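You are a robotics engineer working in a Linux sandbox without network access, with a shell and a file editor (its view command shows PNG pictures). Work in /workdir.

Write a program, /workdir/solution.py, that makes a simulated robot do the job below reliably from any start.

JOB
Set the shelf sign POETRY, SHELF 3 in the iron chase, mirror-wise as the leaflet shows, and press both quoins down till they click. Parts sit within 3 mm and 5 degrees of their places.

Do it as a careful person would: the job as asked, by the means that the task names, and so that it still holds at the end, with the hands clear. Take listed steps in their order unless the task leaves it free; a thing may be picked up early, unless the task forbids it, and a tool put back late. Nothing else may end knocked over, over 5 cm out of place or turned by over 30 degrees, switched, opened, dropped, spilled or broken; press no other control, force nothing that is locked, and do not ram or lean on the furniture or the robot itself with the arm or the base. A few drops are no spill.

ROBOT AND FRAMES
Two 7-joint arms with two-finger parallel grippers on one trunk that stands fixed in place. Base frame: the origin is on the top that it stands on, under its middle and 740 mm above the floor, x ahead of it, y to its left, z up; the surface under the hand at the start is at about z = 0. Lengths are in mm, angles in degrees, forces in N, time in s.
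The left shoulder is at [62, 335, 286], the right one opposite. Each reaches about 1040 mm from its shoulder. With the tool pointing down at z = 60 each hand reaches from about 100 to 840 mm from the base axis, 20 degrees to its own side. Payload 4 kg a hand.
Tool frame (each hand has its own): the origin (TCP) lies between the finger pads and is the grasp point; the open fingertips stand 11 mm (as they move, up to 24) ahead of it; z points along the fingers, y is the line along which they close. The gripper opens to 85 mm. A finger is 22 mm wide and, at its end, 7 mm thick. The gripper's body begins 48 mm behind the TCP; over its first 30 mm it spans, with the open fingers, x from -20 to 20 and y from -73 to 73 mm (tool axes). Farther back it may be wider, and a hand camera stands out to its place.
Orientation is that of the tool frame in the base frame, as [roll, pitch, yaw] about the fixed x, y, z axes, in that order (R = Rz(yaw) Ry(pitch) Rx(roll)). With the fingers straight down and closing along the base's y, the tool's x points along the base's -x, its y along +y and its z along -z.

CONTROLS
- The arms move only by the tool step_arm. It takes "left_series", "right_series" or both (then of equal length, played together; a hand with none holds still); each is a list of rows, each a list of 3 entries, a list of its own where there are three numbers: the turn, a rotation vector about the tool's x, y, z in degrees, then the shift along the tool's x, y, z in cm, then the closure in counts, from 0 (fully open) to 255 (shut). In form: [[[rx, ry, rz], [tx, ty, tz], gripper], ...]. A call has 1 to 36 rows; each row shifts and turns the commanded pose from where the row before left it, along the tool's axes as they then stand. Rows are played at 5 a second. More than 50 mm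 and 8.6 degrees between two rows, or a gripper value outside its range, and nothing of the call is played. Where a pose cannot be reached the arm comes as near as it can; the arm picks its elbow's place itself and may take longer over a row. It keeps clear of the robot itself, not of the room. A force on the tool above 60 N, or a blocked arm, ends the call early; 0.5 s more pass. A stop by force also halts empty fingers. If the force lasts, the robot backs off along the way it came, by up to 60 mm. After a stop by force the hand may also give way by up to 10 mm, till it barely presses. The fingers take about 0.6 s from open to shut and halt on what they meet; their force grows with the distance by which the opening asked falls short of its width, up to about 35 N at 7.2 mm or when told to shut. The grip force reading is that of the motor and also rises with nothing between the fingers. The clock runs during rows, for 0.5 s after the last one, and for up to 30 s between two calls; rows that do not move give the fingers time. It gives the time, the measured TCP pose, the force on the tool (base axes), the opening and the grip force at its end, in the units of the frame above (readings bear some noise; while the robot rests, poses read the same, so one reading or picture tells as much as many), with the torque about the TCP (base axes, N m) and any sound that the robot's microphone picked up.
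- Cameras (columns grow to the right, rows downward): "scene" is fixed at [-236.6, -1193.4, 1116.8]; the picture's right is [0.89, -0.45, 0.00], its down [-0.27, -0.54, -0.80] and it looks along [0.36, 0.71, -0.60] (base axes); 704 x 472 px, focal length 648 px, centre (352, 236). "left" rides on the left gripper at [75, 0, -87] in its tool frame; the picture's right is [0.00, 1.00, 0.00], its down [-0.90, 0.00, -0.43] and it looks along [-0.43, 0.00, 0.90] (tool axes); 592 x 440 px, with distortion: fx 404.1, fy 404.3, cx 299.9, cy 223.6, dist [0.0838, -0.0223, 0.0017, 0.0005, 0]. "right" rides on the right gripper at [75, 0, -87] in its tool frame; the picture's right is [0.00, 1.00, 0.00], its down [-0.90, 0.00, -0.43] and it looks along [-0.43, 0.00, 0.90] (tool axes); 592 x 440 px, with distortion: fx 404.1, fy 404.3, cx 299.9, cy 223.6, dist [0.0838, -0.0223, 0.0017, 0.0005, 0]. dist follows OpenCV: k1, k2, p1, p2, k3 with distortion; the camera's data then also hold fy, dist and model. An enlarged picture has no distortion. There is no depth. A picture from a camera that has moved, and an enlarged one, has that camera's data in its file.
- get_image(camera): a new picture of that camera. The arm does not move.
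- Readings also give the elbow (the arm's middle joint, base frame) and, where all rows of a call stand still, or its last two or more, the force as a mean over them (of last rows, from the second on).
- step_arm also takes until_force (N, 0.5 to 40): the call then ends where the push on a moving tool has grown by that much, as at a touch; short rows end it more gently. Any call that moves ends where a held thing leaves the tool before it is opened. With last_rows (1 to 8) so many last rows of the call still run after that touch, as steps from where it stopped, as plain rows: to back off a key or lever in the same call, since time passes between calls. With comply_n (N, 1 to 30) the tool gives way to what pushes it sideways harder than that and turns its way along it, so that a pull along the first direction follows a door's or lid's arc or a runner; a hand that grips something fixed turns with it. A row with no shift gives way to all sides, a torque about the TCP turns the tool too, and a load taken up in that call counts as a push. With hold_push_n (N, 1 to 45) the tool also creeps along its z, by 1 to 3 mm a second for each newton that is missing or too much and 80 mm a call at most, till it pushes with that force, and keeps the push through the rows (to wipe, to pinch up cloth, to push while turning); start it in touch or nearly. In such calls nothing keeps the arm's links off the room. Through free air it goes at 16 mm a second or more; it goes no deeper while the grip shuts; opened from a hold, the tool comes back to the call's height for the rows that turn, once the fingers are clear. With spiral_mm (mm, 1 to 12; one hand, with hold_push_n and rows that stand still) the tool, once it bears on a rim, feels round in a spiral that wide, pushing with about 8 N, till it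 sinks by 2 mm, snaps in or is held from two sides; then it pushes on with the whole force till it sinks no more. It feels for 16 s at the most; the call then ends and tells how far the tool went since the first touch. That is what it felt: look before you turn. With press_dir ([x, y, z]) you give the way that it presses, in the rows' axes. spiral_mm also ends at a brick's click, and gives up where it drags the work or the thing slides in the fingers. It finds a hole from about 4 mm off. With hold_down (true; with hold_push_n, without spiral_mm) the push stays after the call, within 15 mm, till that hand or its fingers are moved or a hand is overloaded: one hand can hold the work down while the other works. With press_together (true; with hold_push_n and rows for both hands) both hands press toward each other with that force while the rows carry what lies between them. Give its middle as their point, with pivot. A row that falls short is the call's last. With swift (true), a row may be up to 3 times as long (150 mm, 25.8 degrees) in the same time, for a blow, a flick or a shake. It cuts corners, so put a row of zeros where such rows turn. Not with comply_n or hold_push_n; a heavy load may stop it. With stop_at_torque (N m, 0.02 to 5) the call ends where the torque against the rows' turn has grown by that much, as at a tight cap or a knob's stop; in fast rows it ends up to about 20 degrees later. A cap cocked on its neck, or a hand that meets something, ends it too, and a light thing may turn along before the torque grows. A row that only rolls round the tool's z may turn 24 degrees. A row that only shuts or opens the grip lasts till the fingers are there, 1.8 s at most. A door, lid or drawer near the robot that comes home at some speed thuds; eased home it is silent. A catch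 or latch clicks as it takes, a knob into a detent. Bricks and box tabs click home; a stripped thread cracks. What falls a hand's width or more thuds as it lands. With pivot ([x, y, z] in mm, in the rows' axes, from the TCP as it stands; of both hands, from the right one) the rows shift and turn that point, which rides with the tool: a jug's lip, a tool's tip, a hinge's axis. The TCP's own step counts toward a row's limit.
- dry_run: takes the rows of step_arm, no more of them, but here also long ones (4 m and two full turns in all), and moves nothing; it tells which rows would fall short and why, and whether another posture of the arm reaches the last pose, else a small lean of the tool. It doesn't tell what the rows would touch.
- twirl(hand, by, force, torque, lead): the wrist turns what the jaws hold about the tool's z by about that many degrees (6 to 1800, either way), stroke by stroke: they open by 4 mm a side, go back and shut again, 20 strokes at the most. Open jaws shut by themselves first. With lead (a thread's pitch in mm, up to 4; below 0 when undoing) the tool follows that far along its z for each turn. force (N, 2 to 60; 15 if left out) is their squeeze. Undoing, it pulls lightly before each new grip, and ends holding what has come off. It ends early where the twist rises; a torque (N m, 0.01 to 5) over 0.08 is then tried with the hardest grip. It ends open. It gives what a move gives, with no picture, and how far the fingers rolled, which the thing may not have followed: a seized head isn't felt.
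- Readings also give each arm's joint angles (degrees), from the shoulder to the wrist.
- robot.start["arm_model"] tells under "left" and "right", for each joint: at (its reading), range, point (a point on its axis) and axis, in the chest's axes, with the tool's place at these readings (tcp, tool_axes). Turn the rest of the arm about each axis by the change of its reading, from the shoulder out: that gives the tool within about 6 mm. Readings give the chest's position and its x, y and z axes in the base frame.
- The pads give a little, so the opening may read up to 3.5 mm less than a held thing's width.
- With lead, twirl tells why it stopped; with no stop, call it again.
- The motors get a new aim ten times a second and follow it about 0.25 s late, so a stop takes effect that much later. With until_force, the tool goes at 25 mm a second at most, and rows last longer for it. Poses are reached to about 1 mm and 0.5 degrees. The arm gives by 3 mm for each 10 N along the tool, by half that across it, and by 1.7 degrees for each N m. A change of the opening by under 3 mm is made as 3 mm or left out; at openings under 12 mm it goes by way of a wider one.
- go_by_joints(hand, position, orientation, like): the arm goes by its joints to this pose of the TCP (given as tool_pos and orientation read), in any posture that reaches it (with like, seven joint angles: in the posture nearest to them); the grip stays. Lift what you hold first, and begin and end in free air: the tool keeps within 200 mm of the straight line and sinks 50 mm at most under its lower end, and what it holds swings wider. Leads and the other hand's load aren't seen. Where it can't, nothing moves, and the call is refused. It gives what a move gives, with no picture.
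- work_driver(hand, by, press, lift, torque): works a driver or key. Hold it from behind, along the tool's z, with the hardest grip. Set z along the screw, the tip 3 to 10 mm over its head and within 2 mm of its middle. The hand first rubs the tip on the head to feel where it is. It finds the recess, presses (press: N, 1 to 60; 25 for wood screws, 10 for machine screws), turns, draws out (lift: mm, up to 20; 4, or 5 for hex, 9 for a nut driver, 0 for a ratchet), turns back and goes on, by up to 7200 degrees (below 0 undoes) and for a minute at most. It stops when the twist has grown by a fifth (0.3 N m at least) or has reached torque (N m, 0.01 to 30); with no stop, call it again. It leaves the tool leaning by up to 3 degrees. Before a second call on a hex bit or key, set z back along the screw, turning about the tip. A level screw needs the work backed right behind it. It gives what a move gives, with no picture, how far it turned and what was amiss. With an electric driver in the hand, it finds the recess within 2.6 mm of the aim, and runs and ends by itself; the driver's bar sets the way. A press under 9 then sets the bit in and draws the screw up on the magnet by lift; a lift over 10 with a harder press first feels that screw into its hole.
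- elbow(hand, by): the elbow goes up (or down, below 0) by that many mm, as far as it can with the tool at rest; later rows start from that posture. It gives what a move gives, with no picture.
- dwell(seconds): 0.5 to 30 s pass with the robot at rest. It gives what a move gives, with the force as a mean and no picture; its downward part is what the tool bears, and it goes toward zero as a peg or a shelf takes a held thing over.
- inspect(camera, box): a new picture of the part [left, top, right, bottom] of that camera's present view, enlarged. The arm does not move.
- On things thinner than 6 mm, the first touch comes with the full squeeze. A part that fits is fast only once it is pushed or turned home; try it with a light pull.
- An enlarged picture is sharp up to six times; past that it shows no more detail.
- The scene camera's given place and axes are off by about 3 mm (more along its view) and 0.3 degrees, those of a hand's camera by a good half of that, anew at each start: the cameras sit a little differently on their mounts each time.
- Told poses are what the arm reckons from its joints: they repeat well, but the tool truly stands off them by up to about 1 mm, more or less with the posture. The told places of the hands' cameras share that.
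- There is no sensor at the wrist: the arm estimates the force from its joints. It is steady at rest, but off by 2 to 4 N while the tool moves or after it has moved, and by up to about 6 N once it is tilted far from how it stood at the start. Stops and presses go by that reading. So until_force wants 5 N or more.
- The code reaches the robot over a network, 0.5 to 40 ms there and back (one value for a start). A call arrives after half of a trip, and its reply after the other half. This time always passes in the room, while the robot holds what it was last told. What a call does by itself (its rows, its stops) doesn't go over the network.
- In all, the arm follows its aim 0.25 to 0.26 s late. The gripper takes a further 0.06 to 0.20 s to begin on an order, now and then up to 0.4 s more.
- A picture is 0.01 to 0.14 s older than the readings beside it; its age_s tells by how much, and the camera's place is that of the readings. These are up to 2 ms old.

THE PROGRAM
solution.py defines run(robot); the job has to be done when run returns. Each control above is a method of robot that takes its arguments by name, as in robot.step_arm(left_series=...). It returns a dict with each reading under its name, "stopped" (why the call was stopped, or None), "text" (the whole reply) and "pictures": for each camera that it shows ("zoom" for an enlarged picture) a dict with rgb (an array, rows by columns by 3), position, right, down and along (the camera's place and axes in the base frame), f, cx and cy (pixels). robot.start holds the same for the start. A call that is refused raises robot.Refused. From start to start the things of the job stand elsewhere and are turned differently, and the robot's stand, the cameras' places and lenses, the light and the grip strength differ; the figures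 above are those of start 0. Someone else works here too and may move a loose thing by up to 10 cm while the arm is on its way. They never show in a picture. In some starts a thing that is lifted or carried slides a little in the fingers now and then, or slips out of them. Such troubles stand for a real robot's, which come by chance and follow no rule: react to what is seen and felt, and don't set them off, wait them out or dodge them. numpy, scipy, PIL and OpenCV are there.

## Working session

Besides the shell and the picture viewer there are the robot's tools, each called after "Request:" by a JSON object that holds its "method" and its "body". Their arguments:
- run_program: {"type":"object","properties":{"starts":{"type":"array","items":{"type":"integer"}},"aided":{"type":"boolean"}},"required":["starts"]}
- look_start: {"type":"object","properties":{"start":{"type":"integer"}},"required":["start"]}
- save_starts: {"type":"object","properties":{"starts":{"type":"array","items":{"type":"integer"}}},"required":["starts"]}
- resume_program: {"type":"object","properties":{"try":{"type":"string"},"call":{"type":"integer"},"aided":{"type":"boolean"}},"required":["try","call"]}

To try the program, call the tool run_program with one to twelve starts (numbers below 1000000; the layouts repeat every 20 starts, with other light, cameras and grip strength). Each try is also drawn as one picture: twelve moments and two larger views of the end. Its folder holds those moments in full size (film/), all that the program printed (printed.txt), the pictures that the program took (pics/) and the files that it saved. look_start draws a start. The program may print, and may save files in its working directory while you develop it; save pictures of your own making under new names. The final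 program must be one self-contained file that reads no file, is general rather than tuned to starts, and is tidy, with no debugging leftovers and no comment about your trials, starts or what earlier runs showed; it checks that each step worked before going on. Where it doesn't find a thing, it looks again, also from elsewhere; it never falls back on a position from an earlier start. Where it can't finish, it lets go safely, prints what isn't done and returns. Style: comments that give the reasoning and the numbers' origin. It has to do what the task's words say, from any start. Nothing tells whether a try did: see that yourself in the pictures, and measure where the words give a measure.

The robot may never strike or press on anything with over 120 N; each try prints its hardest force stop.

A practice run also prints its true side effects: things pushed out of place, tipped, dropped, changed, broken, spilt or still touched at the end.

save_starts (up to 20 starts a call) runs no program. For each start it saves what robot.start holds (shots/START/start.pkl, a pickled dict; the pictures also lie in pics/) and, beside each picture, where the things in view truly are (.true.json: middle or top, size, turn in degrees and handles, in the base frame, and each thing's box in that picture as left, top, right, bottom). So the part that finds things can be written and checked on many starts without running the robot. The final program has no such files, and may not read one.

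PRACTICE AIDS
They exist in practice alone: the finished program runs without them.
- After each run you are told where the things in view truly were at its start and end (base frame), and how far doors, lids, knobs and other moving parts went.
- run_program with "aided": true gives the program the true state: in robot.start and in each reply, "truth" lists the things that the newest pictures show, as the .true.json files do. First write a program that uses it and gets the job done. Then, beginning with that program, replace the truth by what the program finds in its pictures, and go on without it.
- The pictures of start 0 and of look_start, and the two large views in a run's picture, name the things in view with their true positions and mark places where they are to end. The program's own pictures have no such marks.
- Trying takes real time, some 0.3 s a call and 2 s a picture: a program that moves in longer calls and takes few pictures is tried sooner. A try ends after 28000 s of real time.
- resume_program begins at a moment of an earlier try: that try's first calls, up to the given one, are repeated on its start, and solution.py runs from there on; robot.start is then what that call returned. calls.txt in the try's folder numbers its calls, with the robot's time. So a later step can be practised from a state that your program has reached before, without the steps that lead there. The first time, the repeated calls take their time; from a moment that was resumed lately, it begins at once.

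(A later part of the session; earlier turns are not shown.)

```bash
cd /workdir && cat src/70_plan*
```

```text
# ---------------------------------------------------------------------------
# Where each part belongs, and the moves that get it there
# ---------------------------------------------------------------------------

HOVER = 45.         # carried this much higher, a part clears letters in a tray by 16 mm
SET_DOWN = 1.2      # a part is let go this far up, as the tool's height is unsure by 1 mm


class Slot:
    """A part's home in the chase's frame, and where along it the fingers may hold it."""

    def __init__(self, name, x, y, offsets, turn=0, gap=0.):
        self.kind, self.offsets = KINDS[name], offsets
        # How far under its top the fingertips go. They have to stay above what is beside it,
        # so a deeper grip means a higher drop. Beside the first line there is only the rim.
        self.depth = 5.5 + (RELIEF + 3 * (y > 20)) * self.kind.is_letter
        self.home = at_rest(self.kind, spin(Z, turn), (x, y), CHASE.floor)
        self.release = shifted(self.home, -gap * Y)

    def shortfall(self, part):
        """How far a part in the chase has yet to go toward the right wall and the far one."""
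        return (corners((self.home, self.kind.size)).min(0) - corners(part.box).min(0))[:2]

    def is_short(self, part):
        """The job allows 3 mm; a straight look measures to about half a mm."""
        return self.shortfall(part).max() > 2.5

    def takes(self, part):
        """Whether a part in the chase lies so near that a push or two will bring it home."""
        near = 3 if self.kind.is_quoin else 10
        return (part.kind is self.kind and part.is_upright
                and abs(part.place[2] - self.home[2, 3]) < 2
                and min(map(part.strays_from, (self.release, self.home))) < near)


def leaflet_slots():
    """The leaflet's steps. Mirrored, the lines read from the right wall leftward."""
    slots, far = [], FAR_WALL
    for line in (['quad', *'POETRY', 'quad'], [*'SHELF', 'word space', '3']):
        right = RIGHT_WALL
        for name in line:
            width = KINDS[name].size[0]
            # The pads stay 2 mm short of the neighbour; more, if they lean towards it.
            offset = min(0, (width - PAD_WIDTH) / 2 - 2)
            slots.append(Slot(name, right - width / 2, far - 17, (offset, offset - 3)))
            right -= width
        middle = RIGHT_WALL - KINDS['long reglet'].size[0] / 2
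        if 'word space' in line:
            # Only over the word space is the line low enough to leave room for a finger.
            slots.append(Slot('long reglet', middle, far - 41, [slots[-2].home[0, 3] - middle + 1]))
        else:
            # Here there is no such room: the reglet is put down short and pushed home.
            slots.append(Slot('long reglet', middle, far - 41, (0, -20, 20), gap=18))
        far -= 48
    # The short reglet is held beside the low quad. The quoins lie between the lugs.
    return slots + [Slot('short reglet', RIGHT_WALL - 167, FAR_WALL - 48, (21,), turn=90),
                    Slot('blue quoin', 7.5 - RIGHT_WALL, 6.8, (0,), turn=90),
                    Slot('red quoin', 14.8, 7.5 - FAR_WALL, (0,))]


SLOTS = leaflet_slots()


class Move:
    """Which hand takes a part at which pose, how far opened, and where it puts it."""

    def __init__(self, hand, part, pick, opening):
        self.hand, self.part, self.pick, self.opening = hand, part, pick, opening
        # The part's pose in the tool frame, once the pads have centred it and turned it square.
        hold = np.linalg.inv(pick) @ part.pose
        self.hold = frame(hold[:3, 3] * (X + Z), squared(hold[:3, :3], Y))
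        self.width = width_for(frame(), (self.hold, part.kind.size))
        self.put = None
        self.slot = None    # stays None for a move to a free spot
        self.way_there = self.way_on = None     # to above the pick, and on to above the put

    @property
    def boxes(self):
        """The hand with the part in it, in the tool frame."""
        return hand_boxes(self.width) + [(self.hold, self.part.kind.size)]


def width_for(tool, box):
    return np.abs(tool[:3, 1] @ box[0][:3, :3]) @ box[1]


def gripping(box, tip, yaw, tilt):
    """The tool's pose whose fingertips end at this point once they hold the box."""
    tool = pointing(tip, yaw, tilt)
    return tool @ frame(-tip_ahead(min(width_for(tool, box), WIDE_OPEN)) * Z)


def lowest(boxes):
    return min(corners(box)[:, 2].min() for box in boxes)


def room(tool, opening, obstacles):
    """The hand's least gap to the obstacles. Its bulk, roughly modelled, counts 5 mm less."""
    boxes = moved(tool, hand_boxes(opening))
    fingers, bulk = boxes[:4], boxes[4:]
    return min(clearance(fingers, obstacles), clearance(bulk, obstacles) - 5, lowest(bulk) - 5)


def release_opening(width):
    return min(WIDE_OPEN, width + 6)


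class Planner:
    def __init__(self, scene, hands, make_way):
        self.scene, self.hands, self.make_way = scene, hands, make_way
        self.failed = []    # the moves that were begun and not finished

    # -- grips: each is (price, tool pose, the tool's pose at the slot or its tilt at a spot)

    def setting_grips(self, part, slot):
        """Shallow grips across the line, as the fingers have to stay above the walls."""
        kind = part.kind
        poses = [pose for pose in (part.pose @ frame(axes=axes) for axes in kind.alike)
                 if pose[2, 2] > .9]
        for offset, yaw, tilt in itertools.product(slot.offsets, (0, 180), (0, 12, -12, 24, -24)):
            tip = (offset, 0, kind.size[2] / 2 - slot.depth)
            grip = gripping((frame(), kind.size), tip, yaw, tilt)
            price = abs(tilt) / 2 + abs(offset - slot.offsets[0]) / 3
            for pose in poses:
                yield price, pose @ grip, self.scene.chase @ slot.release @ grip

    @staticmethod
    def level_yaws(part):
        """The yaws that close the fingers along or across the part's most level edge."""
        edge = part.pose[:3, np.argmin(np.abs(part.pose[2, :3]))]
        return [yaw for yaw in heading(edge) + np.arange(0, 360, 90)
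                if width_for(pointing(part.place, yaw), part.box) < WIDE_OPEN - 10]

    @staticmethod
    def tip_over_middle(part, up, tilt, margin):
        """How far above the part's middle the tips end.

        The pads have to clear the table, and a tall part must not reach far into the hand.
        """
        half_height = np.abs(up @ part.pose[:3, :3]) @ part.kind.size / 2
        return max(-4, half_height - 21,
                   margin + PAD_WIDTH / 2 * abs(np.sin(np.radians(tilt))) - half_height)

    def rolling_grips(self, part):
        """Grips from which a quarter turn about the fingers' line brings the top up.

        The hand starts low on the camera's side and ends with the camera on top.
        """
        # A reglet on its side is too long to be gripped by its ends. It is stood on end first.
        upward = 0 if part.kind.material == 'brown' and abs(part.pose[2, 1]) > .9 else 2
        tops = [part.pose[:3, :3] @ axes[:, upward] for axes in part.kind.alike]
        for yaw, tilt in itertools.product(self.level_yaws(part), (-30, -24, -36)):
            ahead = spin(Z, yaw)[:, 0]
            if all(top[2] < -.9 for top in tops) or any(top @ ahead > .9 for top in tops):
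                tip = (part.place + Z * self.tip_over_middle(part, Z, tilt, 1.5)
                       + ahead * self.tip_over_middle(part, ahead, tilt + 90, 1.5))
                yield abs(tilt + 30) / 2, gripping(part.box, tip, yaw, tilt), tilt + 90

    def shifting_grips(self, part):
        """Any grip that will do to take a part out of a tight spot."""
        for yaw, tilt in itertools.product(self.level_yaws(part), (0, 15, -15, 30, -30, 45, 60)):
            # Its own axes nearest to the pads' width, to the fingers' line, and to upright.
            alignment = np.abs(spin(Z, yaw).T @ part.pose[:3, :3])
            (ahead, _, up), askew = alignment.argmax(1), np.sqrt(1.001 - alignment[1].max() ** 2)
            deep = self.tip_over_middle(part, Z, tilt, 2.5)
            shallow = part.kind.size[up] / 2 - 5 - RELIEF * (part.kind.is_letter and up == 2)
            if askew > .42:
                shallow = -2    # over 25 degrees: the pads meet edges, and have to reach below them
            # At least 7 mm of the pads' width stay on the part.
            length = part.kind.size[ahead]
            offsets = np.linspace(-1, 1, 7 + 4 * (length > 60)) * min(length / 2 + 4, 40)
            for along, height in itertools.product(offsets, {deep, max(deep, shallow)}):
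                tip = part.place + part.pose[:3, ahead] * along + Z * height
                yield (abs(tilt) / 3 + 25 * abs(along) / length + (height - deep) / 2 + 30 * askew,
                       gripping(part.box, tip, yaw, tilt), tilt)

    def next_grips(self, part, slot):
        """The grips that bring it on. Of a fallen quoin, foot and top aren't known yet."""
        if part.is_upright:
            return () if part.has_fallen else self.setting_grips(part, slot)
        if part.is_flat and not (part.has_fallen and part.kind.is_quoin):
            return self.rolling_grips(part)
        return ()

    # -- sifting them

    def drop_at(self, put, width):
        """How far above its seat a part has to be let go, for the fingers to clear the rest."""
        forme = [(slot.home, slot.kind.size) for slot in SLOTS[:len(self.scene.forme)]]
        obstacles = moved(self.scene.chase, CHASE.boxes + forme) + self.scene.tall_boxes()
        for drop in np.arange(SET_DOWN, 8.5, .5):
            if all(room(shifted(put, drop * Z), opening, obstacles) > 1.4
                   for opening in (width, release_opening(width))):
                return drop
        return None

    def picks(self, part, grips, obstacles, gap):
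        """(move, aim) for the grips that a hand reaches with this gap to spare, best first."""
        priced = []
        for (price, pick, aim), hand in itertools.product(grips, self.hands):
            price += hand.strain(pick) + (hand.strain(aim) if np.ndim(aim) else 0)
            # Changing hands, and winding the wrist, take time.
            price += 5 * hand.parked + abs(hand.polar(pick)[3] - hand.twist) / 100
            price += 30 * sum(move.hand is hand and np.linalg.norm((move.pick - pick)[:3, 3]) < 6
                              and angle_between(move.pick, pick) < 8 for move in self.failed)
            if price < np.inf:
                priced.append((price, hand, pick, aim))
        for _, hand, pick, aim in sorted(priced, key=lambda entry: entry[0]):
            width = width_for(pick, part.box)
            opening = next((opening for opening in np.minimum(WIDE_OPEN, [width + 16, width + 9])
                            if min(room(shifted(pick, up * Z), opening, obstacles)
                                   for up in (0, HOVER)) > gap), None)
            if opening and (not np.ndim(aim) or self.drop_at(aim, width)):
                yield Move(hand, part, pick, opening), aim

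    @staticmethod
    def free_spots(part, obstacles):
        """Spots on the bare table where either hand works well: the roomy and near ones first."""
        wanted = part.kind.size.max() * .4 + 30
        spots = [np.array([x, y, 0]) for x in range(160, 500, 30) for y in range(-450, 451, 30)]
        gaps = [clearance([(frame(spot), np.array([1, 1, 60]))], obstacles, wanted) for spot in spots]
        priced = [(np.linalg.norm(spot - part.place) + 20 * (wanted - gap), spot)
                  for spot, gap in zip(spots, gaps) if gap > 30]
        return [spot for _, spot in sorted(priced, key=lambda entry: entry[0])]

    def puts_on_table(self, move, tilt, slot, obstacles):
        """Poses that leave the part flat on a free spot from which its next move is easy."""
        hand, kind = move.hand, move.part.kind
        for spot in self.free_spots(move.part, obstacles):
            for twist in sorted(range(-150, 151, 30), key=abs):
                pose = pointing(spot, heading(spot - hand.shoulder) + twist, tilt) @ move.hold
                later = Part(kind, laid_flat(kind, frame(spot, pose[:3, :3]), 0))
                put = later.pose @ np.linalg.inv(move.hold)
                pads = lowest(moved(put, finger_boxes(move.width)))
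                put = shifted(put, (SET_DOWN + max(0, 1 - pads)) * Z)
                if (hand.strain(put) < 5 and room(put, move.opening, obstacles) > 6
                        and clearance([later.box], obstacles) > 15
                        and any(self.picks(later, self.next_grips(later, slot), obstacles, 4))):
                    yield put

    def find_ways(self, move, obstacles):
        """Give the move its ways; return whether they are clear and the robot can follow them."""
        hand, hover = move.hand, shifted(move.pick, HOVER * Z)
        move.way_there = hand.route(hand.aim, hover, obstacles, hand_boxes(move.opening),
                                    hand.twist)
        move.way_on = hand.route(hover, shifted(move.put, HOVER * Z), obstacles, move.boxes)
        if not (move.way_there and move.way_on):
            return False
        self.make_way(hand)
        return hand.can_follow(move.way_there, [move.pick, hover], move.way_on, [move.put])

    def plan(self, part, slot):
        """The part's next move: to its slot or the right way up, else out of its corner."""
        obstacles = self.scene.obstacles(but=part)
        for grips, gap in ((self.next_grips(part, slot), 3), (self.shifting_grips(part), 3),
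                           (self.next_grips(part, slot), 1), (self.shifting_grips(part), 1)):
            for move, aim in itertools.islice(self.picks(part, grips, obstacles, gap), 24):
                if np.ndim(aim):
                    puts, move.slot = [shifted(aim, self.drop_at(aim, move.width) * Z)], slot
                else:
                    puts = itertools.islice(self.puts_on_table(move, aim, slot, obstacles), 0, 40, 8)
                for move.put in puts:
                    if self.find_ways(move, obstacles):
                        return move
        return None

    def has_room(self, tip, yaw, but=None):
        """Whether the shut fingers can stand upright with their tips at this point."""
        return room(pointing(tip + tip_ahead(0) * Z, yaw), 0, self.scene.obstacles(but)) > 1.4

    def drags(self, part):
        """(fingertips' point, yaw, shift) for dragging a part by its top, the most freeing first."""
        size, axes = part.kind.size, part.pose[:3, :3]
        beside = [box for box in self.scene.obstacles(but=part)
                  if lowest([part.box]) + 3 < corners(box)[:, 2].max()]
        tightest, options = min(0, clearance([part.box], beside)) - 1, []
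        for way in (spin(Z, bearing) @ X for bearing in range(0, 360, 15)):
            for mm in range(5, 61, 5):
                gap = clearance([(shifted(part.pose, mm * way), size)], beside, 25)
                if gap < tightest:
                    break
                if mm > 10:
                    options.append((mm / 20 - gap, mm * way))
        top = part.place + Z * (size / 2 / np.maximum(np.abs(axes[2]), .01)).min()
        length = axes[:, size.argmax()] * size.max()
        for _, by in sorted(options, key=lambda option: option[0]):
            for share, turn in itertools.product((0, .2, -.2), (0, 90)):
                tip, yaw = top + share * length, heading(length) + turn
                if all(self.has_room(tip + by * k / 4, yaw, but=part) for k in range(5)):
                    yield tip, yaw, by
                    break

    def reach_any(self, options):
        """The first (hand, pose, way there) of these (price, hand, pose) that can be played."""
        obstacles = self.scene.obstacles()
        priced = [(price + hand.strain(pose) + 5 * hand.parked, hand, pose)
                  for price, hand, pose in options]
        for price, hand, pose in sorted(priced, key=lambda entry: entry[0]):
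            if price < np.inf and room(pose, WIDE_OPEN, obstacles) > 5:
                way = hand.route(hand.aim, pose, obstacles, hand_boxes(WIDE_OPEN), hand.twist)
                if way:
                    self.make_way(hand)
                    if hand.can_follow(way):
                        return hand, pose, way
        return None
```

```bash
cd /workdir && cat src/80_job*
```

```text
# ---------------------------------------------------------------------------
# The job
# ---------------------------------------------------------------------------

ALOFT = 310.        # the leaflet's top is at 265, and going by joints may sink 50 mm
OVERVIEW = 330.     # a camera this high shows 150 mm all round: farther than things get moved
TOUCH = 9.          # a touch, well above the 2 to 4 N by which the force reading is off
OVERSHOOT = 3.      # the arm gives 1.7 N a mm, so this pushes with 5 N; the chase slides at 13
PUSH_BACK = PAD_WIDTH / 2 + 4       # a push begins with the pads' edge 4 mm short of the part
# With so many parts set, all are checked: before each line is shut in by its reglet, before
# the quoins go in, and before they are pressed.
CHECKPOINTS = (8, 16, 18, 20)
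# Where the left hand stands for a look over the table, and the right one opposite.
# From 410 mm up, these views overlap by half and cover all that the hands can reach.
SURVEY = [(360, y, 410) for y in (90, 225, 360, 490)]
CLOSER_SURVEYS = [[(x, y, 300) for y in (20, 170, 320, 470)] for x in (430, 300)]


class Job:
    def __init__(self, robot):
        self.hands = [Hand(robot, name) for name in ('left', 'right')]
        self.scene = Scene()
        self.planner = Planner(self.scene, self.hands, self.make_way)
        self.held = None        # the move whose part is between the fingers
        self.missing = None     # a part that has fallen, as it was last known
        self.in_doubt = True    # whether the chase needs a fresh look
        self.locked = []        # the slots of the quoins that have clicked

    # -- getting about

    def travel(self, hand, goal, boxes):
        way = hand.route(hand.aim, goal, self.scene.obstacles(), boxes, hand.twist)
        if way is None:
            raise Mishap(f'no clear way for the {hand.name} hand')
        hand.go(way)

    @staticmethod
    def lookout(hand, x, y, z):
        """A pose on the hand's own side whose camera looks straight down."""
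        return pointing((x, hand.side * y, z), -90 * hand.side, 22)

    def go_aloft(self, hand, goal):
        """Rise above the leaflet, then swing to the goal."""
        radius, azimuth, z, twist, _ = hand.polar(hand.aim, hand.twist)
        # The other arm's pedestal may be in the way; straight ahead there is more room.
        for share in (1, .7, .3) if z < ALOFT - 30 else ():
            with contextlib.suppress(Mishap):
                self.travel(hand, hand.from_polar(np.clip(radius, 330, 400), azimuth * share, ALOFT,
                                                  np.clip(twist, -130, 130), 0),
                            hand_boxes(hand.read('opening')))
                break
        if hand.pose[2, 3] < ALOFT / 2:
            raise Mishap(f'the {hand.name} hand finds no way up')
        hand.swing_to(goal)

    def park(self, hand):
        if not hand.parked:
            self.go_aloft(hand, self.lookout(hand, *SURVEY[-1]))
            hand.parked = True

    def make_way(self, hand):
        for other in self.hands:
            if other is not hand:
                self.park(other)

    def rise(self, hand):
        """Go straight up till the fingertips are above all that lies about."""
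        tips = carry(hand.aim, tip_ahead(hand.read('opening')) * Z)
        if tips[2] < HOVER + 10:
            hand.go([shifted(hand.aim, (HOVER + 12 - tips[2]) * Z)])

    # -- looking

    def survey(self, stations):
        """Look over the table from these (x, y, z) and their mirror images."""
        charts = []
        for hand in self.hands:
            self.make_way(hand)
            hand.set_opening(WIDE_OPEN)
            for station in stations:
                self.go_aloft(hand, self.lookout(hand, *station))
                if hand.table is None:
                    hand.calibrate()
                view = hand.view()
                charts.append(Chart(view, hand.table, view.eye, .8 * view.eye[2], 1.25))
        self.scene.find_fixtures(charts)
        self.scene.update(charts)

    def look_down_on(self, box, height, near=None, bearing=None):
        """Bring a camera over the box, by choice with the hand and yaw of the move near.

        With a bearing, it looks from that side, 30 degrees off the vertical.
        Return the hand, or None if neither gets there.
        """
        if bearing is None:
            asides = [0 * X] + [spin(Z, turn) @ X * .4 for turn in range(0, 360, 60)]
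        else:
            asides = [spin(Z, bearing + turn) @ X * .6 for turn in (0, -25, 25)]
        middle, options = box[0][:3, 3], []
        points = np.vstack([middle, corners(box)])
        for aside, hand in itertools.product(asides, self.hands):
            eye = middle * (X + Y) + (aside + Z) * height
            if behind(self.scene.tall_boxes(), eye, middle[None], 20).any():
                continue
            for turn, tilt in itertools.product(range(-180, 180, 30), (25, 16, 8, -5, 45)):
                yaw = turn + yaw_and_tilt(near.pick if near else hand.aim)[0]
                pose = pointing(eye, yaw, tilt) @ frame(-CAMERA)
                shown = in_sight(carry(np.linalg.inv(pose), points))
                # All in sight comes first, then the asked direction, then the least way to go.
                if shown[0]:
                    options.append((20 * (~shown).sum() + 12 * (aside is not asides[0])
                                    + 12 * bool(near and near.hand is not hand)
                                    + abs(turn) / 20 + abs(tilt - 22) / 5, hand, pose))
        found = self.planner.reach_any(options)
        if found is None:
            return None
        hand, _, way = found
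        hand.set_opening(WIDE_OPEN, now=False)
        hand.go(way)
        return hand

    def examine(self, part, near=None):
        """Look at a part from close by, and recognise it afresh. Failing that, look round it."""
        scene = self.scene
        known = [other for other in scene.loose if other is not part]
        if part.has_fallen or part.kind.is_letter and not part.is_upright:
            scene.loose, self.missing = known, part
            return
        for height in (max(175, 1.7 * part.kind.size.max()), OVERVIEW):
            hand = self.look_down_on(part.box, height, near)
            scene.loose = [other for other in scene.loose if other is not part]
            if hand is None:
                continue
            scene.update([Chart(hand.view(), hand.table, part.place, .8 * height, height / 250)])
            found = [new for new in scene.loose
                     if new not in known and np.linalg.norm((new.place - part.place)[:2]) < 35]
            for new in found:
                new.examined = True
                if new.kind.is_quoin:
                    new.pose = tell_bevel(hand.view(zoom_on=new.box), new)
            if any(new.kind is not LUMP for new in found):
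                break

    def hunt(self, kind, place):
        """A part that has fallen near the place, sought from high up and then from four sides."""
        scene, known = self.scene, list(self.scene.loose)
        hand = self.look_down_on((frame(place), np.array([140, 140, 0])), OVERVIEW)
        if hand is None:
            return None
        views = [(hand.view(), hand.table)]
        # Letters that the surveys missed must not be taken for it. But whatever else
        # is new in this view may be the fallen part, misjudged.
        scene.update([Chart(*views[0], place, 240, 1.25)])
        scene.loose = [part for part in scene.loose if part in known or not (
            part.kind in (kind, LUMP) or part.kind.material == kind.material != 'wood')]
        near = Hunt(scene, kind, views, place).sighting(place)
        # From 205 mm up, the fingers clear a part that lies on top of the letters.
        length, facing = kind.size.max(), yaw_and_tilt(hand.aim)[0]
        for bearing in facing + np.arange(0, 360, 90):
            hand = self.look_down_on((frame(near), np.array([length, length, 20])),
                                     max(205, 1.7 * length), bearing=bearing)
            if hand:
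                views.append((hand.view(), hand.table))
        return Hunt(scene, kind, views, near).find(scene, near)

    def track_down(self):
        """Find the part that has fallen. Where that fails, a survey will follow."""
        scene, kind, place = self.scene, self.missing.kind, self.missing.place * (X + Y)
        part = self.hunt(kind, place)
        if part is None and CHASE.covers(scene.chase, place, 80):
            part = self.hunt(kind, scene.chase[:3, 3])
        self.missing = None
        if part:
            in_chase = Part(kind, np.linalg.inv(scene.chase) @ part.pose)
            if SLOTS[len(scene.forme)].takes(in_chase):
                scene.forme.append(in_chase)
            else:
                scene.loose.append(part)

    def find(self, kind):
        """The loose parts of this kind, looking ever farther for one if need be."""
        scene = self.scene

        def candidates():
            return [part for part in scene.loose if part.kind is kind]

        for stations in (SURVEY, *CLOSER_SURVEYS, None):
            # What wasn't recognised, or was seen more often than it exists, may be it.
            for part in scene.suspects(kind):
                if not candidates() and part in scene.loose:
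                    self.examine(part)
            # What a close look can't tell either may be it, knocked over.
            for lump in [part for part in scene.loose if part.kind is LUMP and part.examined]:
                if not candidates() and lump in scene.loose and stations is not SURVEY:
                    scene.loose.remove(lump)
                    part = self.hunt(kind, lump.place)
                    scene.loose.append(part or lump)
            if candidates():
                return sorted(candidates(), key=lambda part: not part.examined)
            if stations:
                scene.loose = [part for part in scene.loose if part.examined]
                self.survey(stations)
        raise Stuck(f'the {kind.name} is nowhere to be seen')

    def check_chase(self, view, hiding=()):
        if not self.scene.refit_chase(view, hiding):
            raise Mishap('the chase is not where it was')

    def check_seat(self, view, part, slot):
        """A slanting glance may be 2 mm out, so whatever it doesn't like gets a straight look."""
        self.check_chase(view)
        self.in_doubt |= not self.scene.measure(view, part, 3) or slot.is_short(part)

    def review(self):
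        """Look straight into the chase. A last part that isn't at its place counts as fallen."""
        scene = self.scene
        # While the chase is empty, this is also the best look at which way its lugs lie.
        turns = (0,) if scene.forme else (0, 180)
        for stations in (None, SURVEY, *CLOSER_SURVEYS):
            if stations:
                self.survey(stations)
            if scene.chase is not None:
                hand = self.look_down_on((scene.chase, np.append(CHASE.size, 0)), 280)
                if hand and scene.refit_chase(view := hand.view(), turns=turns):
                    break
        else:
            raise Stuck('the chase is nowhere to be seen')
        self.in_doubt = False
        amiss = [part for part in scene.forme if not scene.measure(view, part, 6)]
        if amiss and amiss[-1] is scene.forme[-1] and not self.locked:
            part = scene.forme.pop()
            self.missing = Part(part.kind, scene.chase @ part.pose)

    # -- handling

    def pick_up(self, move):
        hand, part = move.hand, move.part
        hand.set_opening(move.opening, now=False)
        hand.go(move.way_there)
        others = [(middle, size - 3) for middle, size in self.scene.obstacles(but=part)]
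        pose, score = fit([hand.view()], part.kind.outline, part.pose, on_table(4, 5), others)
        part.examined = False       # whatever goes wrong from here on, look again
        if score < .5 or np.linalg.norm(pose[:3, 3] - part.place) > 3 + part.has_fallen:
            raise Mishap(f'the {part.kind.name} is not where it was')
        move.pick = pose @ np.linalg.inv(part.pose) @ move.pick
        hand.go([shifted(move.pick, 25 * Z)])
        hand.go([move.pick], until_force=TOUCH)
        missed_by = (move.pick - hand.pose)[:3, 3] @ move.pick[:3, :3]
        move.hold = shifted(move.hold, missed_by * (X + Z))
        hand.set_opening(0)
        if not part.is_flat:
            # One that lay aslant may turn either way in the pads, or stay as it is.
            move.width = np.clip(hand.read('opening'), part.kind.size.min() - RELIEF, move.opening - 5)
        if not hand.grips(move.width):
            hand.set_opening(move.opening)
            raise Mishap(f'the fingers did not close on the {part.kind.name}')
        self.scene.loose.remove(part)
        self.held = move
        hand.go([shifted(hand.aim, HOVER * Z)])

    @staticmethod
    def check_hold(move, view):
        """A part may have slid down in the fingers. The camera tells that to within 1.5 mm."""
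        tool = move.hand.pose
        pose, _ = fit([view], move.part.kind.outline, tool @ move.hold, [(False, Z, 5)])
        if pose[2, 3] < (tool @ move.hold)[2, 3] - 1.5:
            move.hold = np.linalg.inv(tool) @ pose

    def let_go(self, move):
        hand = move.hand
        hand.move([hand.pose])      # take the push off first, or the fingers would flick the part
        hand.set_opening(release_opening(move.width))
        self.held = None

    def put_on_table(self, move):
        hand, kind = move.hand, move.part.kind
        hand.go([shifted(move.put, 20 * Z)])
        hand.move([move.put], until_force=TOUCH)
        pose = hand.pose @ move.hold
        self.let_go(move)
        part = Part(kind, laid_flat(kind, pose, self.scene.floor_under(pose[:3, 3])))
        # A reglet on end shows little from above; the look before the next grip checks it.
        part.examined = part.top > HOVER + 30
        self.scene.loose.append(part)
        hand.go([shifted(hand.aim, HOVER * Z)])

    def put_back(self):
        """After a mishap, set the held part down to grip it afresh, or note that it has fallen."""
        move = self.held
        hand = move.hand
        hand.set_opening(0)
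        if hand.read('opening') < 4:
            self.held, self.missing = None, Part(move.part.kind, hand.pose @ move.hold)
            return
        if move.slot:
            move.put, move.slot = shifted(move.pick, SET_DOWN * Z), None
        self.rise(hand)
        self.travel(hand, shifted(move.put, HOVER * Z), move.boxes)
        self.put_on_table(move)

    def put_in_chase(self, move):
        """Lower the part 3 mm or more short of its neighbours, and slide it against them."""
        hand, slot, scene = move.hand, move.slot, self.scene
        size, view = slot.kind.size, hand.view()
        self.check_hold(move, view)
        self.check_chase(view, [(hand.pose @ move.hold, size)])
        right, far = scene.chase[:3, :2].T
        seat = scene.chase @ slot.release
        put = min((seat @ frame(axes=axes) @ np.linalg.inv(move.hold) for axes in slot.kind.alike),
                  key=lambda pose: angle_between(pose, move.put))
        drop = max(SET_DOWN, move.put[2, 3] - put[2, 3])
        if slot.kind.is_quoin:
            # Its foot passes over the lugs till its side meets the reglet, then goes down.
            inward = right if slot.home[0, 3] < -80 else far
            level = (RIM + 1.5 - CHASE.floor) * Z
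            start = level - 3 * inward
            slides = [level + 1.5 * inward, level + .5 * inward, drop * Z]
        else:
            neighbours = moved(scene.chase, CHASE.boxes[1:]) + scene.forme_boxes()
            start = drop * Z + max(
                (-x * right - y * far for x in range(3, 10) for y in range(3, 8)),
                key=lambda by: clearance([(shifted(seat, by), size)], neighbours, 2.7)
                - np.linalg.norm(by) / 50)
            snug = drop * Z + (OVERSHOOT - 1) * far
            slides = [snug + start @ right * right, snug + OVERSHOOT * right]
        hand.heard_click = False
        hand.go([shifted(put, start * (X + Y) + 26 * Z)])
        if stopped := hand.move([shifted(put, start)], until_force=TOUCH):
            # A touch a little early is the floor: the part has slid. Walls are 11 mm higher.
            early = hand.pose[2, 3] - put[2, 3] - start[2]
            if early > 5 or not hand.grips(move.width):
                raise Mishap(f'the {slot.kind.name} stopped on its way down: {stopped}')
            put = shifted(put, (early + .5) * Z)
        hand.move([shifted(put, by) for by in slides], mm=3, until_force=TOUCH + 3)
        if hand.pose[2, 3] - put[2, 3] > drop + 5:
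            raise Mishap(f'the {slot.kind.name} did not go down')
        self.let_go(move)
        scene.forme.append(Part(slot.kind, slot.release))
        if slot.kind.is_quoin and hand.heard_click:
            self.locked.append(slot)
        self.in_doubt |= len(scene.forme) in CHECKPOINTS
        self.rise(hand)
        self.check_seat(hand.view(), scene.forme[-1], slot)

    def bring_on(self, parts):
        """Make the next move with one of these parts, or take the look that has to come first."""
        planner = self.planner
        slot = next(slot for slot in SLOTS[len(self.scene.forme):] if slot.kind is parts[0].kind)
        move = next(filter(None, (planner.plan(part, slot) for part in parts)), None)
        part = move.part if move else parts[0]
        failures = sum(np.linalg.norm(old.part.place - part.place) < 6 for old in planner.failed)
        if not part.examined:
            self.examine(part, move)
        elif move is None or failures > 1:
            planner.failed.clear()
            self.drag(part)
        else:
            planner.failed.append(move)
            self.pick_up(move)
            move.hand.go(move.way_on)
            (self.put_in_chase if move.slot else self.put_on_table)(move)
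            planner.failed.pop()

    # -- pushing with the shut fingers

    def shut_fingers_over(self, tip, yaw):
        """Bring some hand's shut fingertips over the point; return the hand and its pose there."""
        poses = [pointing(tip + (tip_ahead(0) + HOVER) * Z, yaw + turn) for turn in (0, 180)]
        found = self.planner.reach_any([(0, hand, pose) for hand in self.hands for pose in poses])
        if found is None:
            raise Mishap('no hand reaches there')
        hand, hover, way = found
        hand.set_opening(0, now=False)
        hand.go(way + [hover] * 3)
        return hand, shifted(hover, -HOVER * Z)

    def drag(self, part):
        """Bear on a part that can't be gripped and drag it: the pads hold better than the floor."""
        for tip, yaw, by in itertools.islice(self.planner.drags(part), 1):
            hand, start = self.shut_fingers_over(tip, yaw)
            part.examined = False
            hand.go([shifted(start, 20 * Z)])
            hand.move([shifted(start, -5 * Z)], until_force=6)
            hand.play(hand.rows([shifted(hand.aim, by)], mm=4), hold_push_n=TOUCH)
            hand.lift_off()
            part.pose = shifted(part.pose, by)
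            return
        raise Stuck(f'no hand can get at the {part.kind.name}')

    def push_home(self, part, slot):
        """Push a set part toward the right wall or the far one with the edge of the shut fingers.

        They reach down as far as there is room, for pushed near its top a reglet would tip over.
        """
        scene, short = self.scene, slot.shortfall(part)
        part.pushes += 1
        axis = short.argmax()
        way, spot = scene.chase[:3, axis], part.place * (X + Y)
        spot[axis] = corners(part.box)[:, axis].min() - PUSH_BACK
        for z in (CHASE.floor + 2.5, RIM + 1.5):
            tip = carry(scene.chase, spot + z * Z)
            if self.planner.has_room(tip, heading(way)):
                hand, start = self.shut_fingers_over(tip, heading(way))
                hand.go([shifted(start, 28 * Z)])
                hand.go([start], until_force=TOUCH)
                hand.move([shifted(start, way * (4 + short[axis] + OVERSHOOT))], mm=4,
                          until_force=TOUCH + 3)
                hand.go([shifted(hand.pose, -4 * way)])
                self.rise(hand)
                part.pose = shifted(slot.home, (part.pose - slot.home)[:3, 3] * np.eye(3)[1 - axis])
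                self.check_seat(hand.view(), part, slot)
                return

    def press_quoin(self, slot):
        """Press on its middle, ever harder till it clicks: push fits take 5 to 45 N."""
        quoin = self.scene.chase @ slot.home
        hand, press = self.shut_fingers_over(carry(quoin, slot.kind.size[2] / 2 * Z),
                                             heading(quoin[:3, 0]))
        self.check_chase(hand.view())
        hand.heard_click = False
        hand.go([shifted(press, 20 * Z)])
        hand.move([shifted(press, -3 * Z)], until_force=6)
        for force in (20, 32, 45):
            if not hand.heard_click:
                hand.play([[*hand.STILL, hand.counts]] * 8, hold_push_n=force)
        if not hand.heard_click:
            # The force reading may be 4 N too high. 2.5 mm more add 8 N.
            hand.play([[[0, 0, 0], [0, 0, .25], hand.counts]])
        hand.lift_off()
        if not hand.heard_click:
            raise Mishap(f'the {slot.kind.name} did not click')
        self.locked.append(slot)

    # -- the whole

    def step(self):
        """Do the most pressing thing that is left to do."""
        scene = self.scene
        if self.held:
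            self.put_back()
            return
        for hand in self.hands:
            self.rise(hand)
            if hand.is_contorted:
                self.park(hand)
        fallen = [part for part in scene.loose if part.has_fallen]
        short = [(part, slot) for part, slot in zip(scene.forme, SLOTS[:-2])
                 if slot.is_short(part) and part.pushes < 3]
        if self.missing:
            self.track_down()
        elif fallen:
            self.bring_on(fallen[:1])
        elif self.in_doubt:
            self.review()
        elif short:
            self.push_home(*short[-1])
        elif len(scene.forme) < len(SLOTS):
            self.bring_on(self.find(SLOTS[len(scene.forme)].kind))
        else:
            self.press_quoin(next(slot for slot in SLOTS[-2:] if slot not in self.locked))

    def work(self):
        steps = collections.Counter()
        while len(self.locked) < 2:
            # A part takes two to six steps, and a fall adds about as many.
            stage = len(self.scene.forme) + len(self.locked)
            steps[stage] += 1
            if steps[stage] > 40:
                raise Stuck('there is no headway')
            try:
                self.step()
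            except Mishap as mishap:
                print(f'{mishap}; looking again')
                self.in_doubt = True

    def wind_up(self):
        """Set down what is still held, and take the hands clear."""
        if self.held:
            with contextlib.suppress(Mishap):
                self.put_back()
        if self.held:
            hand = self.held.hand
            hand.move([shifted(hand.aim, -hand.aim[2, 3] * Z)], until_force=TOUCH)
            self.let_go(self.held)
        for hand in self.hands:
            try:
                self.rise(hand)
                self.park(hand)
            except Mishap as mishap:
                print(f'The {hand.name} hand is not parked: {mishap}.')

    def report(self):
        """Print what is left undone."""
        for slot, part in itertools.zip_longest(SLOTS, self.scene.forme):
            if part is None:
                print(f'Not done: the {slot.kind.name} is not set.')
            elif slot.kind.is_quoin and slot not in self.locked:
                print(f'Not done: the {slot.kind.name} has not clicked.')
            elif slot.is_short(part):
                print(f'Not done: the {slot.kind.name} seems to be off its place.')


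def run(robot):
    job = Job(robot)
    try:
        job.work()
        job.review()
    except (Stuck, Mishap) as reason:
        print(f'Stopping: {reason}.')
    finally:
        job.wind_up()
        job.report()
```

```bash
cd /workdir && cat dev/tail.py dev/exp_slip.py dev/sum.sh dev/build.py; cat dev/resume.txt; ls runs | tail -20
```

```text
# ---- dev tail
import pickle, os, time, glob, sys, traceback
np.set_printoptions(suppress=True,precision=1,linewidth=200)
LOG=open('log.txt','w'); NV=[0]; NC=[0]; T0=time.time(); JOB=[]; STAGE=[-1]
def log(*a): print(*a,file=LOG,flush=True)
def f1(v): return '('+' '.join(f'{x:.1f}' for x in np.ravel(v))+')'
def pp(P): return f1(P[:3,3])+f'h{heading(P[:3,0]):.1f}'+('' if P[2,2]>.999 else 'up'+f1(P[:3,2]))
def tp(P): return f1(P[:3,3])+f1(yaw_and_tilt(P))
class Spy:
    def __init__(s,r): s._r=r; s.start=r.start; s.Refused=r.Refused; s.t=r.start['time_s']
    def __getattr__(s,n):
        def f(**k):
            r=getattr(s._r,n)(**k); NC[0]+=1
            if n=='step_arm':
                s.t=r['time_s']; h='left' if 'left_series' in k else 'right'
                ex={a:b for a,b in r.items() if not a.startswith(('left','right','chest','text','time','pict','stopped','truth','head'))}
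                if r['stopped'] or ex: log(f'   #{NC[0]} t{s.t} STOP',h,(r['stopped'] or '').replace('the force on the tool changed by as much as was asked','touch').split(';')[0],ex or '',r[h+'_tool_pos'],r[h+'_contact_force'],r[h+'_opening'])
            if n=='go_by_joints' and r['stopped']: log('   GBJ',r['text'][:200])
            if n=='dry_run' and 'every row is in reach' not in r['text']: log('   dry',r['text'][:160])
            return r
        return f
_view=Hand.view
def _v(self,zoom_on=None):
    pics=[]; op=self.picture
    def pic(*a): pics.append(op(*a)); return pics[-1]
    self.picture=pic; v=_view(self,zoom_on); del self.picture
    NV[0]+=1; v.n=NV[0]; os.makedirs('v',exist_ok=True); sc=JOB[0].scene
    c=dict(pics[-1]); c['rgb']=cv2.imencode('.png',np.ascontiguousarray(c['rgb']))[1]
    m=JOB[0].held
    pickle.dump(dict(pic=c,eye=v.eye,blockers=v.blockers,tool=self.pose,table=self.table,scene=dump_scene(sc),held=m and (m.part.kind.name,m.hold)),open(f'v/{v.n}.pkl','wb'))
    return v
Hand.view=_v
def dump_scene(sc): return dict(chase=sc.chase,leaflet=sc.leaflet,trays=list(sc.trays),loose=[(p.kind.name,p.pose,p.examined) for p in sc.loose],fallen=[p.has_fallen for p in sc.loose],forme=[(p.kind.name,p.pose) for p in sc.forme])
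def wrap(cls,name,after=None,before=None):
    f=getattr(cls,name)
    def g(self,*a,**k):
        b=before(self,*a,**k) if before else None
        try: r=f(self,*a,**k)
        except (Mishap,Stuck) as e:
            if not getattr(e,'told',0): log(f'  !! {name} #{NC[0]} v{NV[0]}',type(e).__name__,e); e.told=1
            raise
        if after: after(self,r,b,*a,**k)
        return r
    setattr(cls,name,g)
def save(self):
    n=len(self.scene.forme)
    if not self.held:
        os.makedirs('s',exist_ok=True); ms=self.missing
        pickle.dump(dict(scene=dump_scene(self.scene),hands=[(h.aim,h.counts,h.parked,h.eye,h.table) for h in self.hands],job=(ms and (ms.kind.name,ms.pose),self.in_doubt,[SLOTS.index(s) for s in self.locked])),open(f's/{NC[0]}.pkl','wb'))
    if n!=STAGE[0]:
        STAGE[0]=n; log(f'== {n} {SLOTS[n].kind.name if n<20 else "press"} call {NC[0]} t {self.hands[0].robot.t} real {time.time()-T0:.0f}')
wrap(Job,'step',before=save)
wrap(Job,'survey',after=lambda s,r,b,*a:log(' survey',f'v{NV[0]}','chase',None if s.scene.chase is None else pp(s.scene.chase),'trays',len(s.scene.trays),len(s.scene.loose),' '.join(p.kind.name[:5]+'(%d,%d)'%tuple(p.place[:2]) for p in s.scene.loose)))
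wrap(Job,'examine',before=lambda s,p,*a:list(s.scene.loose),after=lambda s,r,b,p,*a:log(' exam',f'v{NV[0]}',p.kind.name,pp(p.pose),'->',[q.kind.name+pp(q.pose)+'*'*q.examined for q in s.scene.loose if q not in b],'gone',[q.kind.name for q in b if q not in s.scene.loose and q is not p]))
wrap(Job,'hunt',before=lambda s,*a:(NC[0],NV[0]),after=lambda s,r,b,k,pl:log(f' HUNT #{b[0]} v{b[1]+1}-{NV[0]}',k.name,f1(pl),'->',r and pp(r.pose),FITS[-1]))
wrap(Job,'push_home',before=lambda s,p,sl:log(f' PUSH #{NC[0]}',p.kind.name,f1(sl.shortfall(p))))
wrap(Job,'drag',after=lambda s,r,b,p:log(f' DRAG #{NC[0]}',p.kind.name,f1(b),'->',f1(p.place)),before=lambda s,p:p.place)
wrap(Job,'put_back',before=lambda s:log(f' BACK #{NC[0]}'))
wrap(Job,'review',before=lambda s:log(f' REVIEW #{NC[0]}'))
wrap(Job,'press_quoin',before=lambda s,sl:log(f' PRESS #{NC[0]}',sl.kind.name))
for n in('bring_on','put_in_chase','put_on_table','find','park'): wrap(Job,n)
FITS=[]; _fit=fit
def fit(views,outline,pose,*a,**k):
    p,s=_fit(views,outline,pose,*a,**k); FITS.append(f'{s:.2f}'+f1((p-pose)[:2,3])+f'{angle_between(p,pose):.1f}'); SC[id(outline),tuple(np.round(p[:2,3],3))]=s; return p,s
SC={}
wrap(Scene,'refit_chase',after=lambda s,r,b,v,*a,turns=(0,):log('   chase',f'v{v.n}',*FITS[-len(turns):]))
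def offs(sc,p,sl):
    s=SC.get((id(p.kind.outline),tuple(np.round((sc.chase@p.pose)[:2,3],3))))
    return p.kind.name[:2]+f1([*(p.pose-sl.home)[:2,3],(wrapped(heading(p.pose[:3,0])-heading(sl.home[:3,0]))+90)%180-90])+('' if s is None else f'{s:.2f}'[1:])
def _fo(s,k): return ' '.join(offs(s,p,sl) for p,sl in list(zip(s.forme,SLOTS))[k:])
wrap(Job,'check_seat',after=lambda s,r,b,v,p,sl:log('   seat',offs(s.scene,p,sl),'DOUBT'*int(s.in_doubt)))
wrap(Job,'review',after=lambda s,r,b:log('   forme',_fo(s.scene,0)))
wrap(Scene,'measure',after=lambda s,r,b,v,p,re:r or log('   amiss',p.kind.name,f'v{v.n}',FITS[-1]))
wrap(Job,'pick_up',after=lambda s,r,b,move:log(' pick',f'#{NC[0]} v{NV[0]}',move.hand.name,tp(move.pick),'->',tp(move.put),'slot' if move.slot else 'spot','op',move.hand.read('opening'),f'w{move.width:.1f}','fit',FITS[-1]))
_ch=Job.check_hold
def _c(move,view):
    P=move.hand.pose@move.hold; p,sc=_fit([view],move.part.kind.outline,P,[(False,Z,5)]); _ch(move,view)
    log('   hold',move.part.kind.name[:5],f'v{view.n}',f'{sc:.2f}',f'sag {(P-p)[2,3]:.1f}')
Job.check_hold=staticmethod(_c)
def _lg(self,move):
    h=move.hand
    if move.slot: log('   put',f1((np.linalg.inv(self.scene.chase@move.slot.release)@h.pose@move.hold)[:3,3]),'F',h.read('contact_force'),'op',h.read('opening'))
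wrap(Job,'let_go',before=_lg)
def _fin(self):
    log(f'== END call {NC[0]} t {self.hands[0].robot.t} real {time.time()-T0:.0f} locked {len(self.locked)}')
wrap(Job,'wind_up',before=_fin)
_init=Job.__init__
def _i(self,robot):
    _init(self,Spy(robot)); JOB[:]=[self]
    if robot.start['time_s']>0:
        d=pickle.load(open(open('/workdir/dev/resume.txt').read().strip(),'rb')); sc=self.scene; q=d['scene']
        sc.chase,sc.leaflet,sc.trays=q['chase'],q['leaflet'],q['trays']
        for k,(n,P,e) in enumerate(q['loose']): sc.loose.append(Part(KINDS.get(n,LUMP),P)); sc.loose[-1].examined=e; sc.loose[-1].has_fallen=q.get('fallen',[0]*99)[k]
        sc.forme=[Part(KINDS[n],P) for n,P in q['forme']]
        for h,x in zip(self.hands,d['hands']): h.aim,h.counts,h.parked,h.eye,h.table=x
        ms,self.in_doubt,lk=d.get('job',(None,False,[])); self.missing=ms and Part(KINDS[ms[0]],ms[1]); self.locked=[SLOTS[k] for k in lk]
Job.__init__=_i

_mv=Hand.move
def _m(self,poses,*a,**k):
    r=_mv(self,poses,*a,**k)
    if r=='it fell short': log('   SHORT',self.name,'want',tp(poses[-1]),'got',tp(self.pose),'j',self.read('joint angles'),self.readings['text'][:200].replace('\n','|'))
    return r
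Hand.move=_m

def print(*a,file=None,**k):
    import builtins
    if file is None and 'looking again' in str(a[0]): return
    builtins.print(*a,file=file,**k)

# ---- injected drops over the chase
RNG=[]; _go=Hand.go; P_DROP=float(open('/workdir/dev/pdrop.txt').read())
def _g(self,poses,*a,**k):
    job=JOB[0]; m=job.held
    if m and poses is m.way_on and m.slot:
        if not RNG: RNG.append(np.random.default_rng(int(np.abs(1000*self.robot.start['time_s']+sum(p['rgb'][::50,::50].sum() for p in self.robot.start.get('pictures',{}).values())))))
        r=RNG[0]; over=[i for i,p in enumerate(poses) if CHASE.covers(job.scene.chase,(p@m.hold)[:3,3],12)]
        if r.random()<P_DROP and over:
            i=r.choice(over); rows=self.rows(poses[:min(len(poses),i+2)]); n=len(self.rows(poses[:i+1]))
            c=int(np.interp(m.width+14,*zip(*COUNTS)))
            for row in rows[max(0,n-1):]: row[2]=c
            self.play(rows); self.aim=self.pose
            log(' DROP',f'#{NC[0]}',m.part.kind.name,f1(carry(np.linalg.inv(job.scene.chase),(self.pose@m.hold)[:3,3])))
            raise Mishap('injected')
    return _go(self,poses,*a,**k)
Hand.go=_g
#!/bin/bash
for d in "$@"; do for r in /workdir/runs/$d*; do echo "### $r"; grep -E 'DROP|DRAG|!!|HUNT|PUSH|amiss|SHORT|END|GBJ' $r/log.txt | grep -v injected | cut -c1-${W:-170} | head -${N:-30}; grep -v 'looking again' $r/printed.txt | head -8; done; done
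import glob,sys
s=''.join(open(f).read() for f in sorted(glob.glob('/workdir/src/*.py')))
for f in sys.argv[1:]: s+='\n\n'+open(f).read()
open('/workdir/solution.py','w').write(s); print(len(s.splitlines()),'lines')
/workdir/runs/023_start25/s/25.pkl
026_start23
026_start25
026_start28
026_start29
026_start30
026_start31
027_start30
027_start40
027_start41
027_start42
027_start44
027_start46
027_start47
027_start52
028_start53
028_start54
028_start55
028_start56
028_start57
028_start58
```

```bash
cd /workdir && python3 dev/build.py dev/tail.py && ls runs/028_start53/s runs/028_start54/s runs/028_start58/s runs/028_start57/s | tr '\n' ' ' && echo /workdir/runs/028_start53/s/258.pkl > dev/resume.txt && tail -15 runs/028_start53/log.txt | cut -c1-220
```

```text
2215 lines
runs/028_start53/s: 0.pkl 111.pkl 115.pkl 125.pkl 140.pkl 153.pkl 156.pkl 160.pkl 177.pkl 186.pkl 190.pkl 207.pkl 211.pkl 228.pkl 234.pkl 243.pkl 25.pkl 258.pkl 29.pkl 46.pkl 50.pkl 67.pkl 73.pkl 90.pkl 94.pkl  runs/028_start54/s: 0.pkl 106.pkl 121.pkl 134.pkl 138.pkl 142.pkl 159.pkl 165.pkl 182.pkl 186.pkl 196.pkl 211.pkl 224.pkl 228.pkl 232.pkl 249.pkl 255.pkl 26.pkl 265.pkl 280.pkl 293.pkl 296.pkl 297.pkl 30.pkl 312.pkl 325.pkl 330.pkl 347.pkl 366.pkl 372.pkl 389.pkl 392.pkl 396.pkl 412.pkl 415.pkl 423.pkl 427.pkl 44.pkl 444.pkl 450.pkl 467.pkl 473.pkl 489.pkl 49.pkl 495.pkl 509.pkl 514.pkl 531.pkl 537.pkl 554.pkl 558.pkl 575.pkl 579.pkl 596.pkl 599.pkl 603.pkl 612.pkl 629.pkl 68.pkl 74.pkl 91.pkl 97.pkl  runs/028_start57/s: 0.pkl 111.pkl 114.pkl 118.pkl 128.pkl 143.pkl 156.pkl 161.pkl 162.pkl 179.pkl 26.pkl 30.pkl 47.pkl 52.pkl 69.pkl 73.pkl 83.pkl 98.pkl  runs/028_start58/s: 0.pkl 112.pkl 116.pkl 133.pkl 137.pkl 153.pkl 159.pkl 176.pkl 186.pkl 204.pkl 207.pkl 211.pkl 220.pkl 235.pkl 26.pkl 30.pkl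 47.pkl 51.pkl 68.pkl 74.pkl 91.pkl 95.pkl    hold Y v47 0.61 sag -0.5
   chase v47 0.76(-0.2 0.2)0.1
   put (1.1 -0.3 2.6) F [-3.1, 3.2, -0.5] op 34.0
   chase v48 0.77(0.1 0.0)0.2
   seat Y(1.1 -0.1 -0.2).76 
== 7 quad call 228 t 289.6 real 292
 exam v49 quad (640.1 251.1 8.5)h-149.1 -> ['quad(640.9 250.9 8.5)h-152.0*'] gone []
 pick #241 v50 left (651.4 256.4 34.2)(28.3 -12.0) -> (406.9 113.2 41.4)(90.4 -12.0) slot op 34.0 w34.0 fit 0.74(0.1 -0.1)0.3
   #242 t318.0 STOP left  {'heard': 'thud'} [397.9, 119.3, 157.3] [-0.5, -2.0, 1.0] 48.1
 DROP #242 quad (-66.7 29.7 131.3)
  !! bring_on #242 v50 Mishap injected
 BACK #242
 HUNT #243 v51-55 quad (398.3 108.7 0.0) -> (379.7 116.9 10.0)h-112.7up(0.3 0.9 -0.0) 0.86(0.0 0.0)0.7
  !! bring_on #258 v55 Stuck no hand can get at the quad
== END call 258 t 331.4 real 334 locked 0
```

Request:
{"method": "resume_program", "body": {"try": "028_start53", "call": 258}}

```text
start 53: the program ran to its end; ended at 695 s after 305 calls; force stops 0; side effects: none; picture: runs/029_start53/film.png
truly, at the start (base frame, mm): iron chase middle [368.0, 42.0, 8.0], turned -89.0 degrees; narrow quad middle [641.0, 251.0, 9.0], turned -152.0 degrees; letter p block middle [385.0, -266.0, 18.0], turned 14.0 degrees; letter o block middle [251.0, -282.0, 12.0], turned -75.0 degrees; letter e block middle [507.0, 148.0, 12.0], turned -127.0 degrees; letter t block middle [199.0, -64.0, 12.0], turned 12.0 degrees; letter r block middle [450.0, -214.0, 18.0], turned -60.0 degrees; letter y block middle [311.0, -390.0, 12.0], turned 164.0 degrees; narrow quad middle [576.0, -341.0, 9.0], turned 127.0 degrees; long reglet middle [490.0, 28.0, 9.0], turned -88.0 degrees; letter s block middle [312.0, -238.0, 12.0], turned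 -132.0 degrees; letter h block middle [214.0, 18.0, 12.0], turned -80.0 degrees; letter e block middle [555.0, 341.0, 12.0], turned -178.0 degrees; letter l block middle [232.0, 224.0, 12.0], turned -34.0 degrees; letter f block middle [529.0, 209.0, 12.0], turned -118.0 degrees; word space block middle [296.0, 248.0, 9.0], turned -168.0 degrees
truly, at the end (base frame, mm): iron chase middle [368.0, 41.0, 8.0], turned -89.0 degrees; narrow quad middle [377.0, 117.0, 10.0], turned -17.0 degrees; letter p block middle [408.0, -30.0, 16.0], turned -89.0 degrees; letter o block middle [408.0, -7.0, 16.0], turned -89.0 degrees; letter e block middle [407.0, 15.0, 16.0], turned -89.0 degrees; letter t block middle [407.0, 36.0, 16.0], turned -89.0 degrees; letter r block middle [407.0, 59.0, 16.0], turned -89.0 degrees; letter y block middle [406.0, 82.0, 16.0], turned -89.0 degrees; long reglet middle [490.0, 28.0, 9.0], turned -88.0 degrees; letter s block middle [312.0, -238.0, 12.0], turned -132.0 degrees; letter h block middle [214.0, 18.0, 12.0], turned -80.0 degrees; letter e block middle [555.0, 341.0, 12.0], turned -178.0 degrees; letter l block middle [232.0, 224.0, 12.0], turned -34.0 degrees; letter f block middle [529.0, 209.0, 12.0], turned -118.0 degrees; word space block middle [296.0, 248.0, 9.0], turned -168.0 degrees; figure three block middle [498.0, -88.0, 12.0], turned -48.0 degrees
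Stopping: there is no headway.
Not done: the quad is not set.
Not done: the long reglet is not set.
Not done: the S is not set.
Not done: the H is not set.
Not done: the E is not set.
Not done: the L is not set.
Not done: the F is not set.
Not done: the word space is not set.
Not done: the 3 is not set.
Not done: the long reglet is not set.
Not done: the short reglet is not set.
Not done: the blue quoin is not set.
Not done: the red quoin is not set.
```

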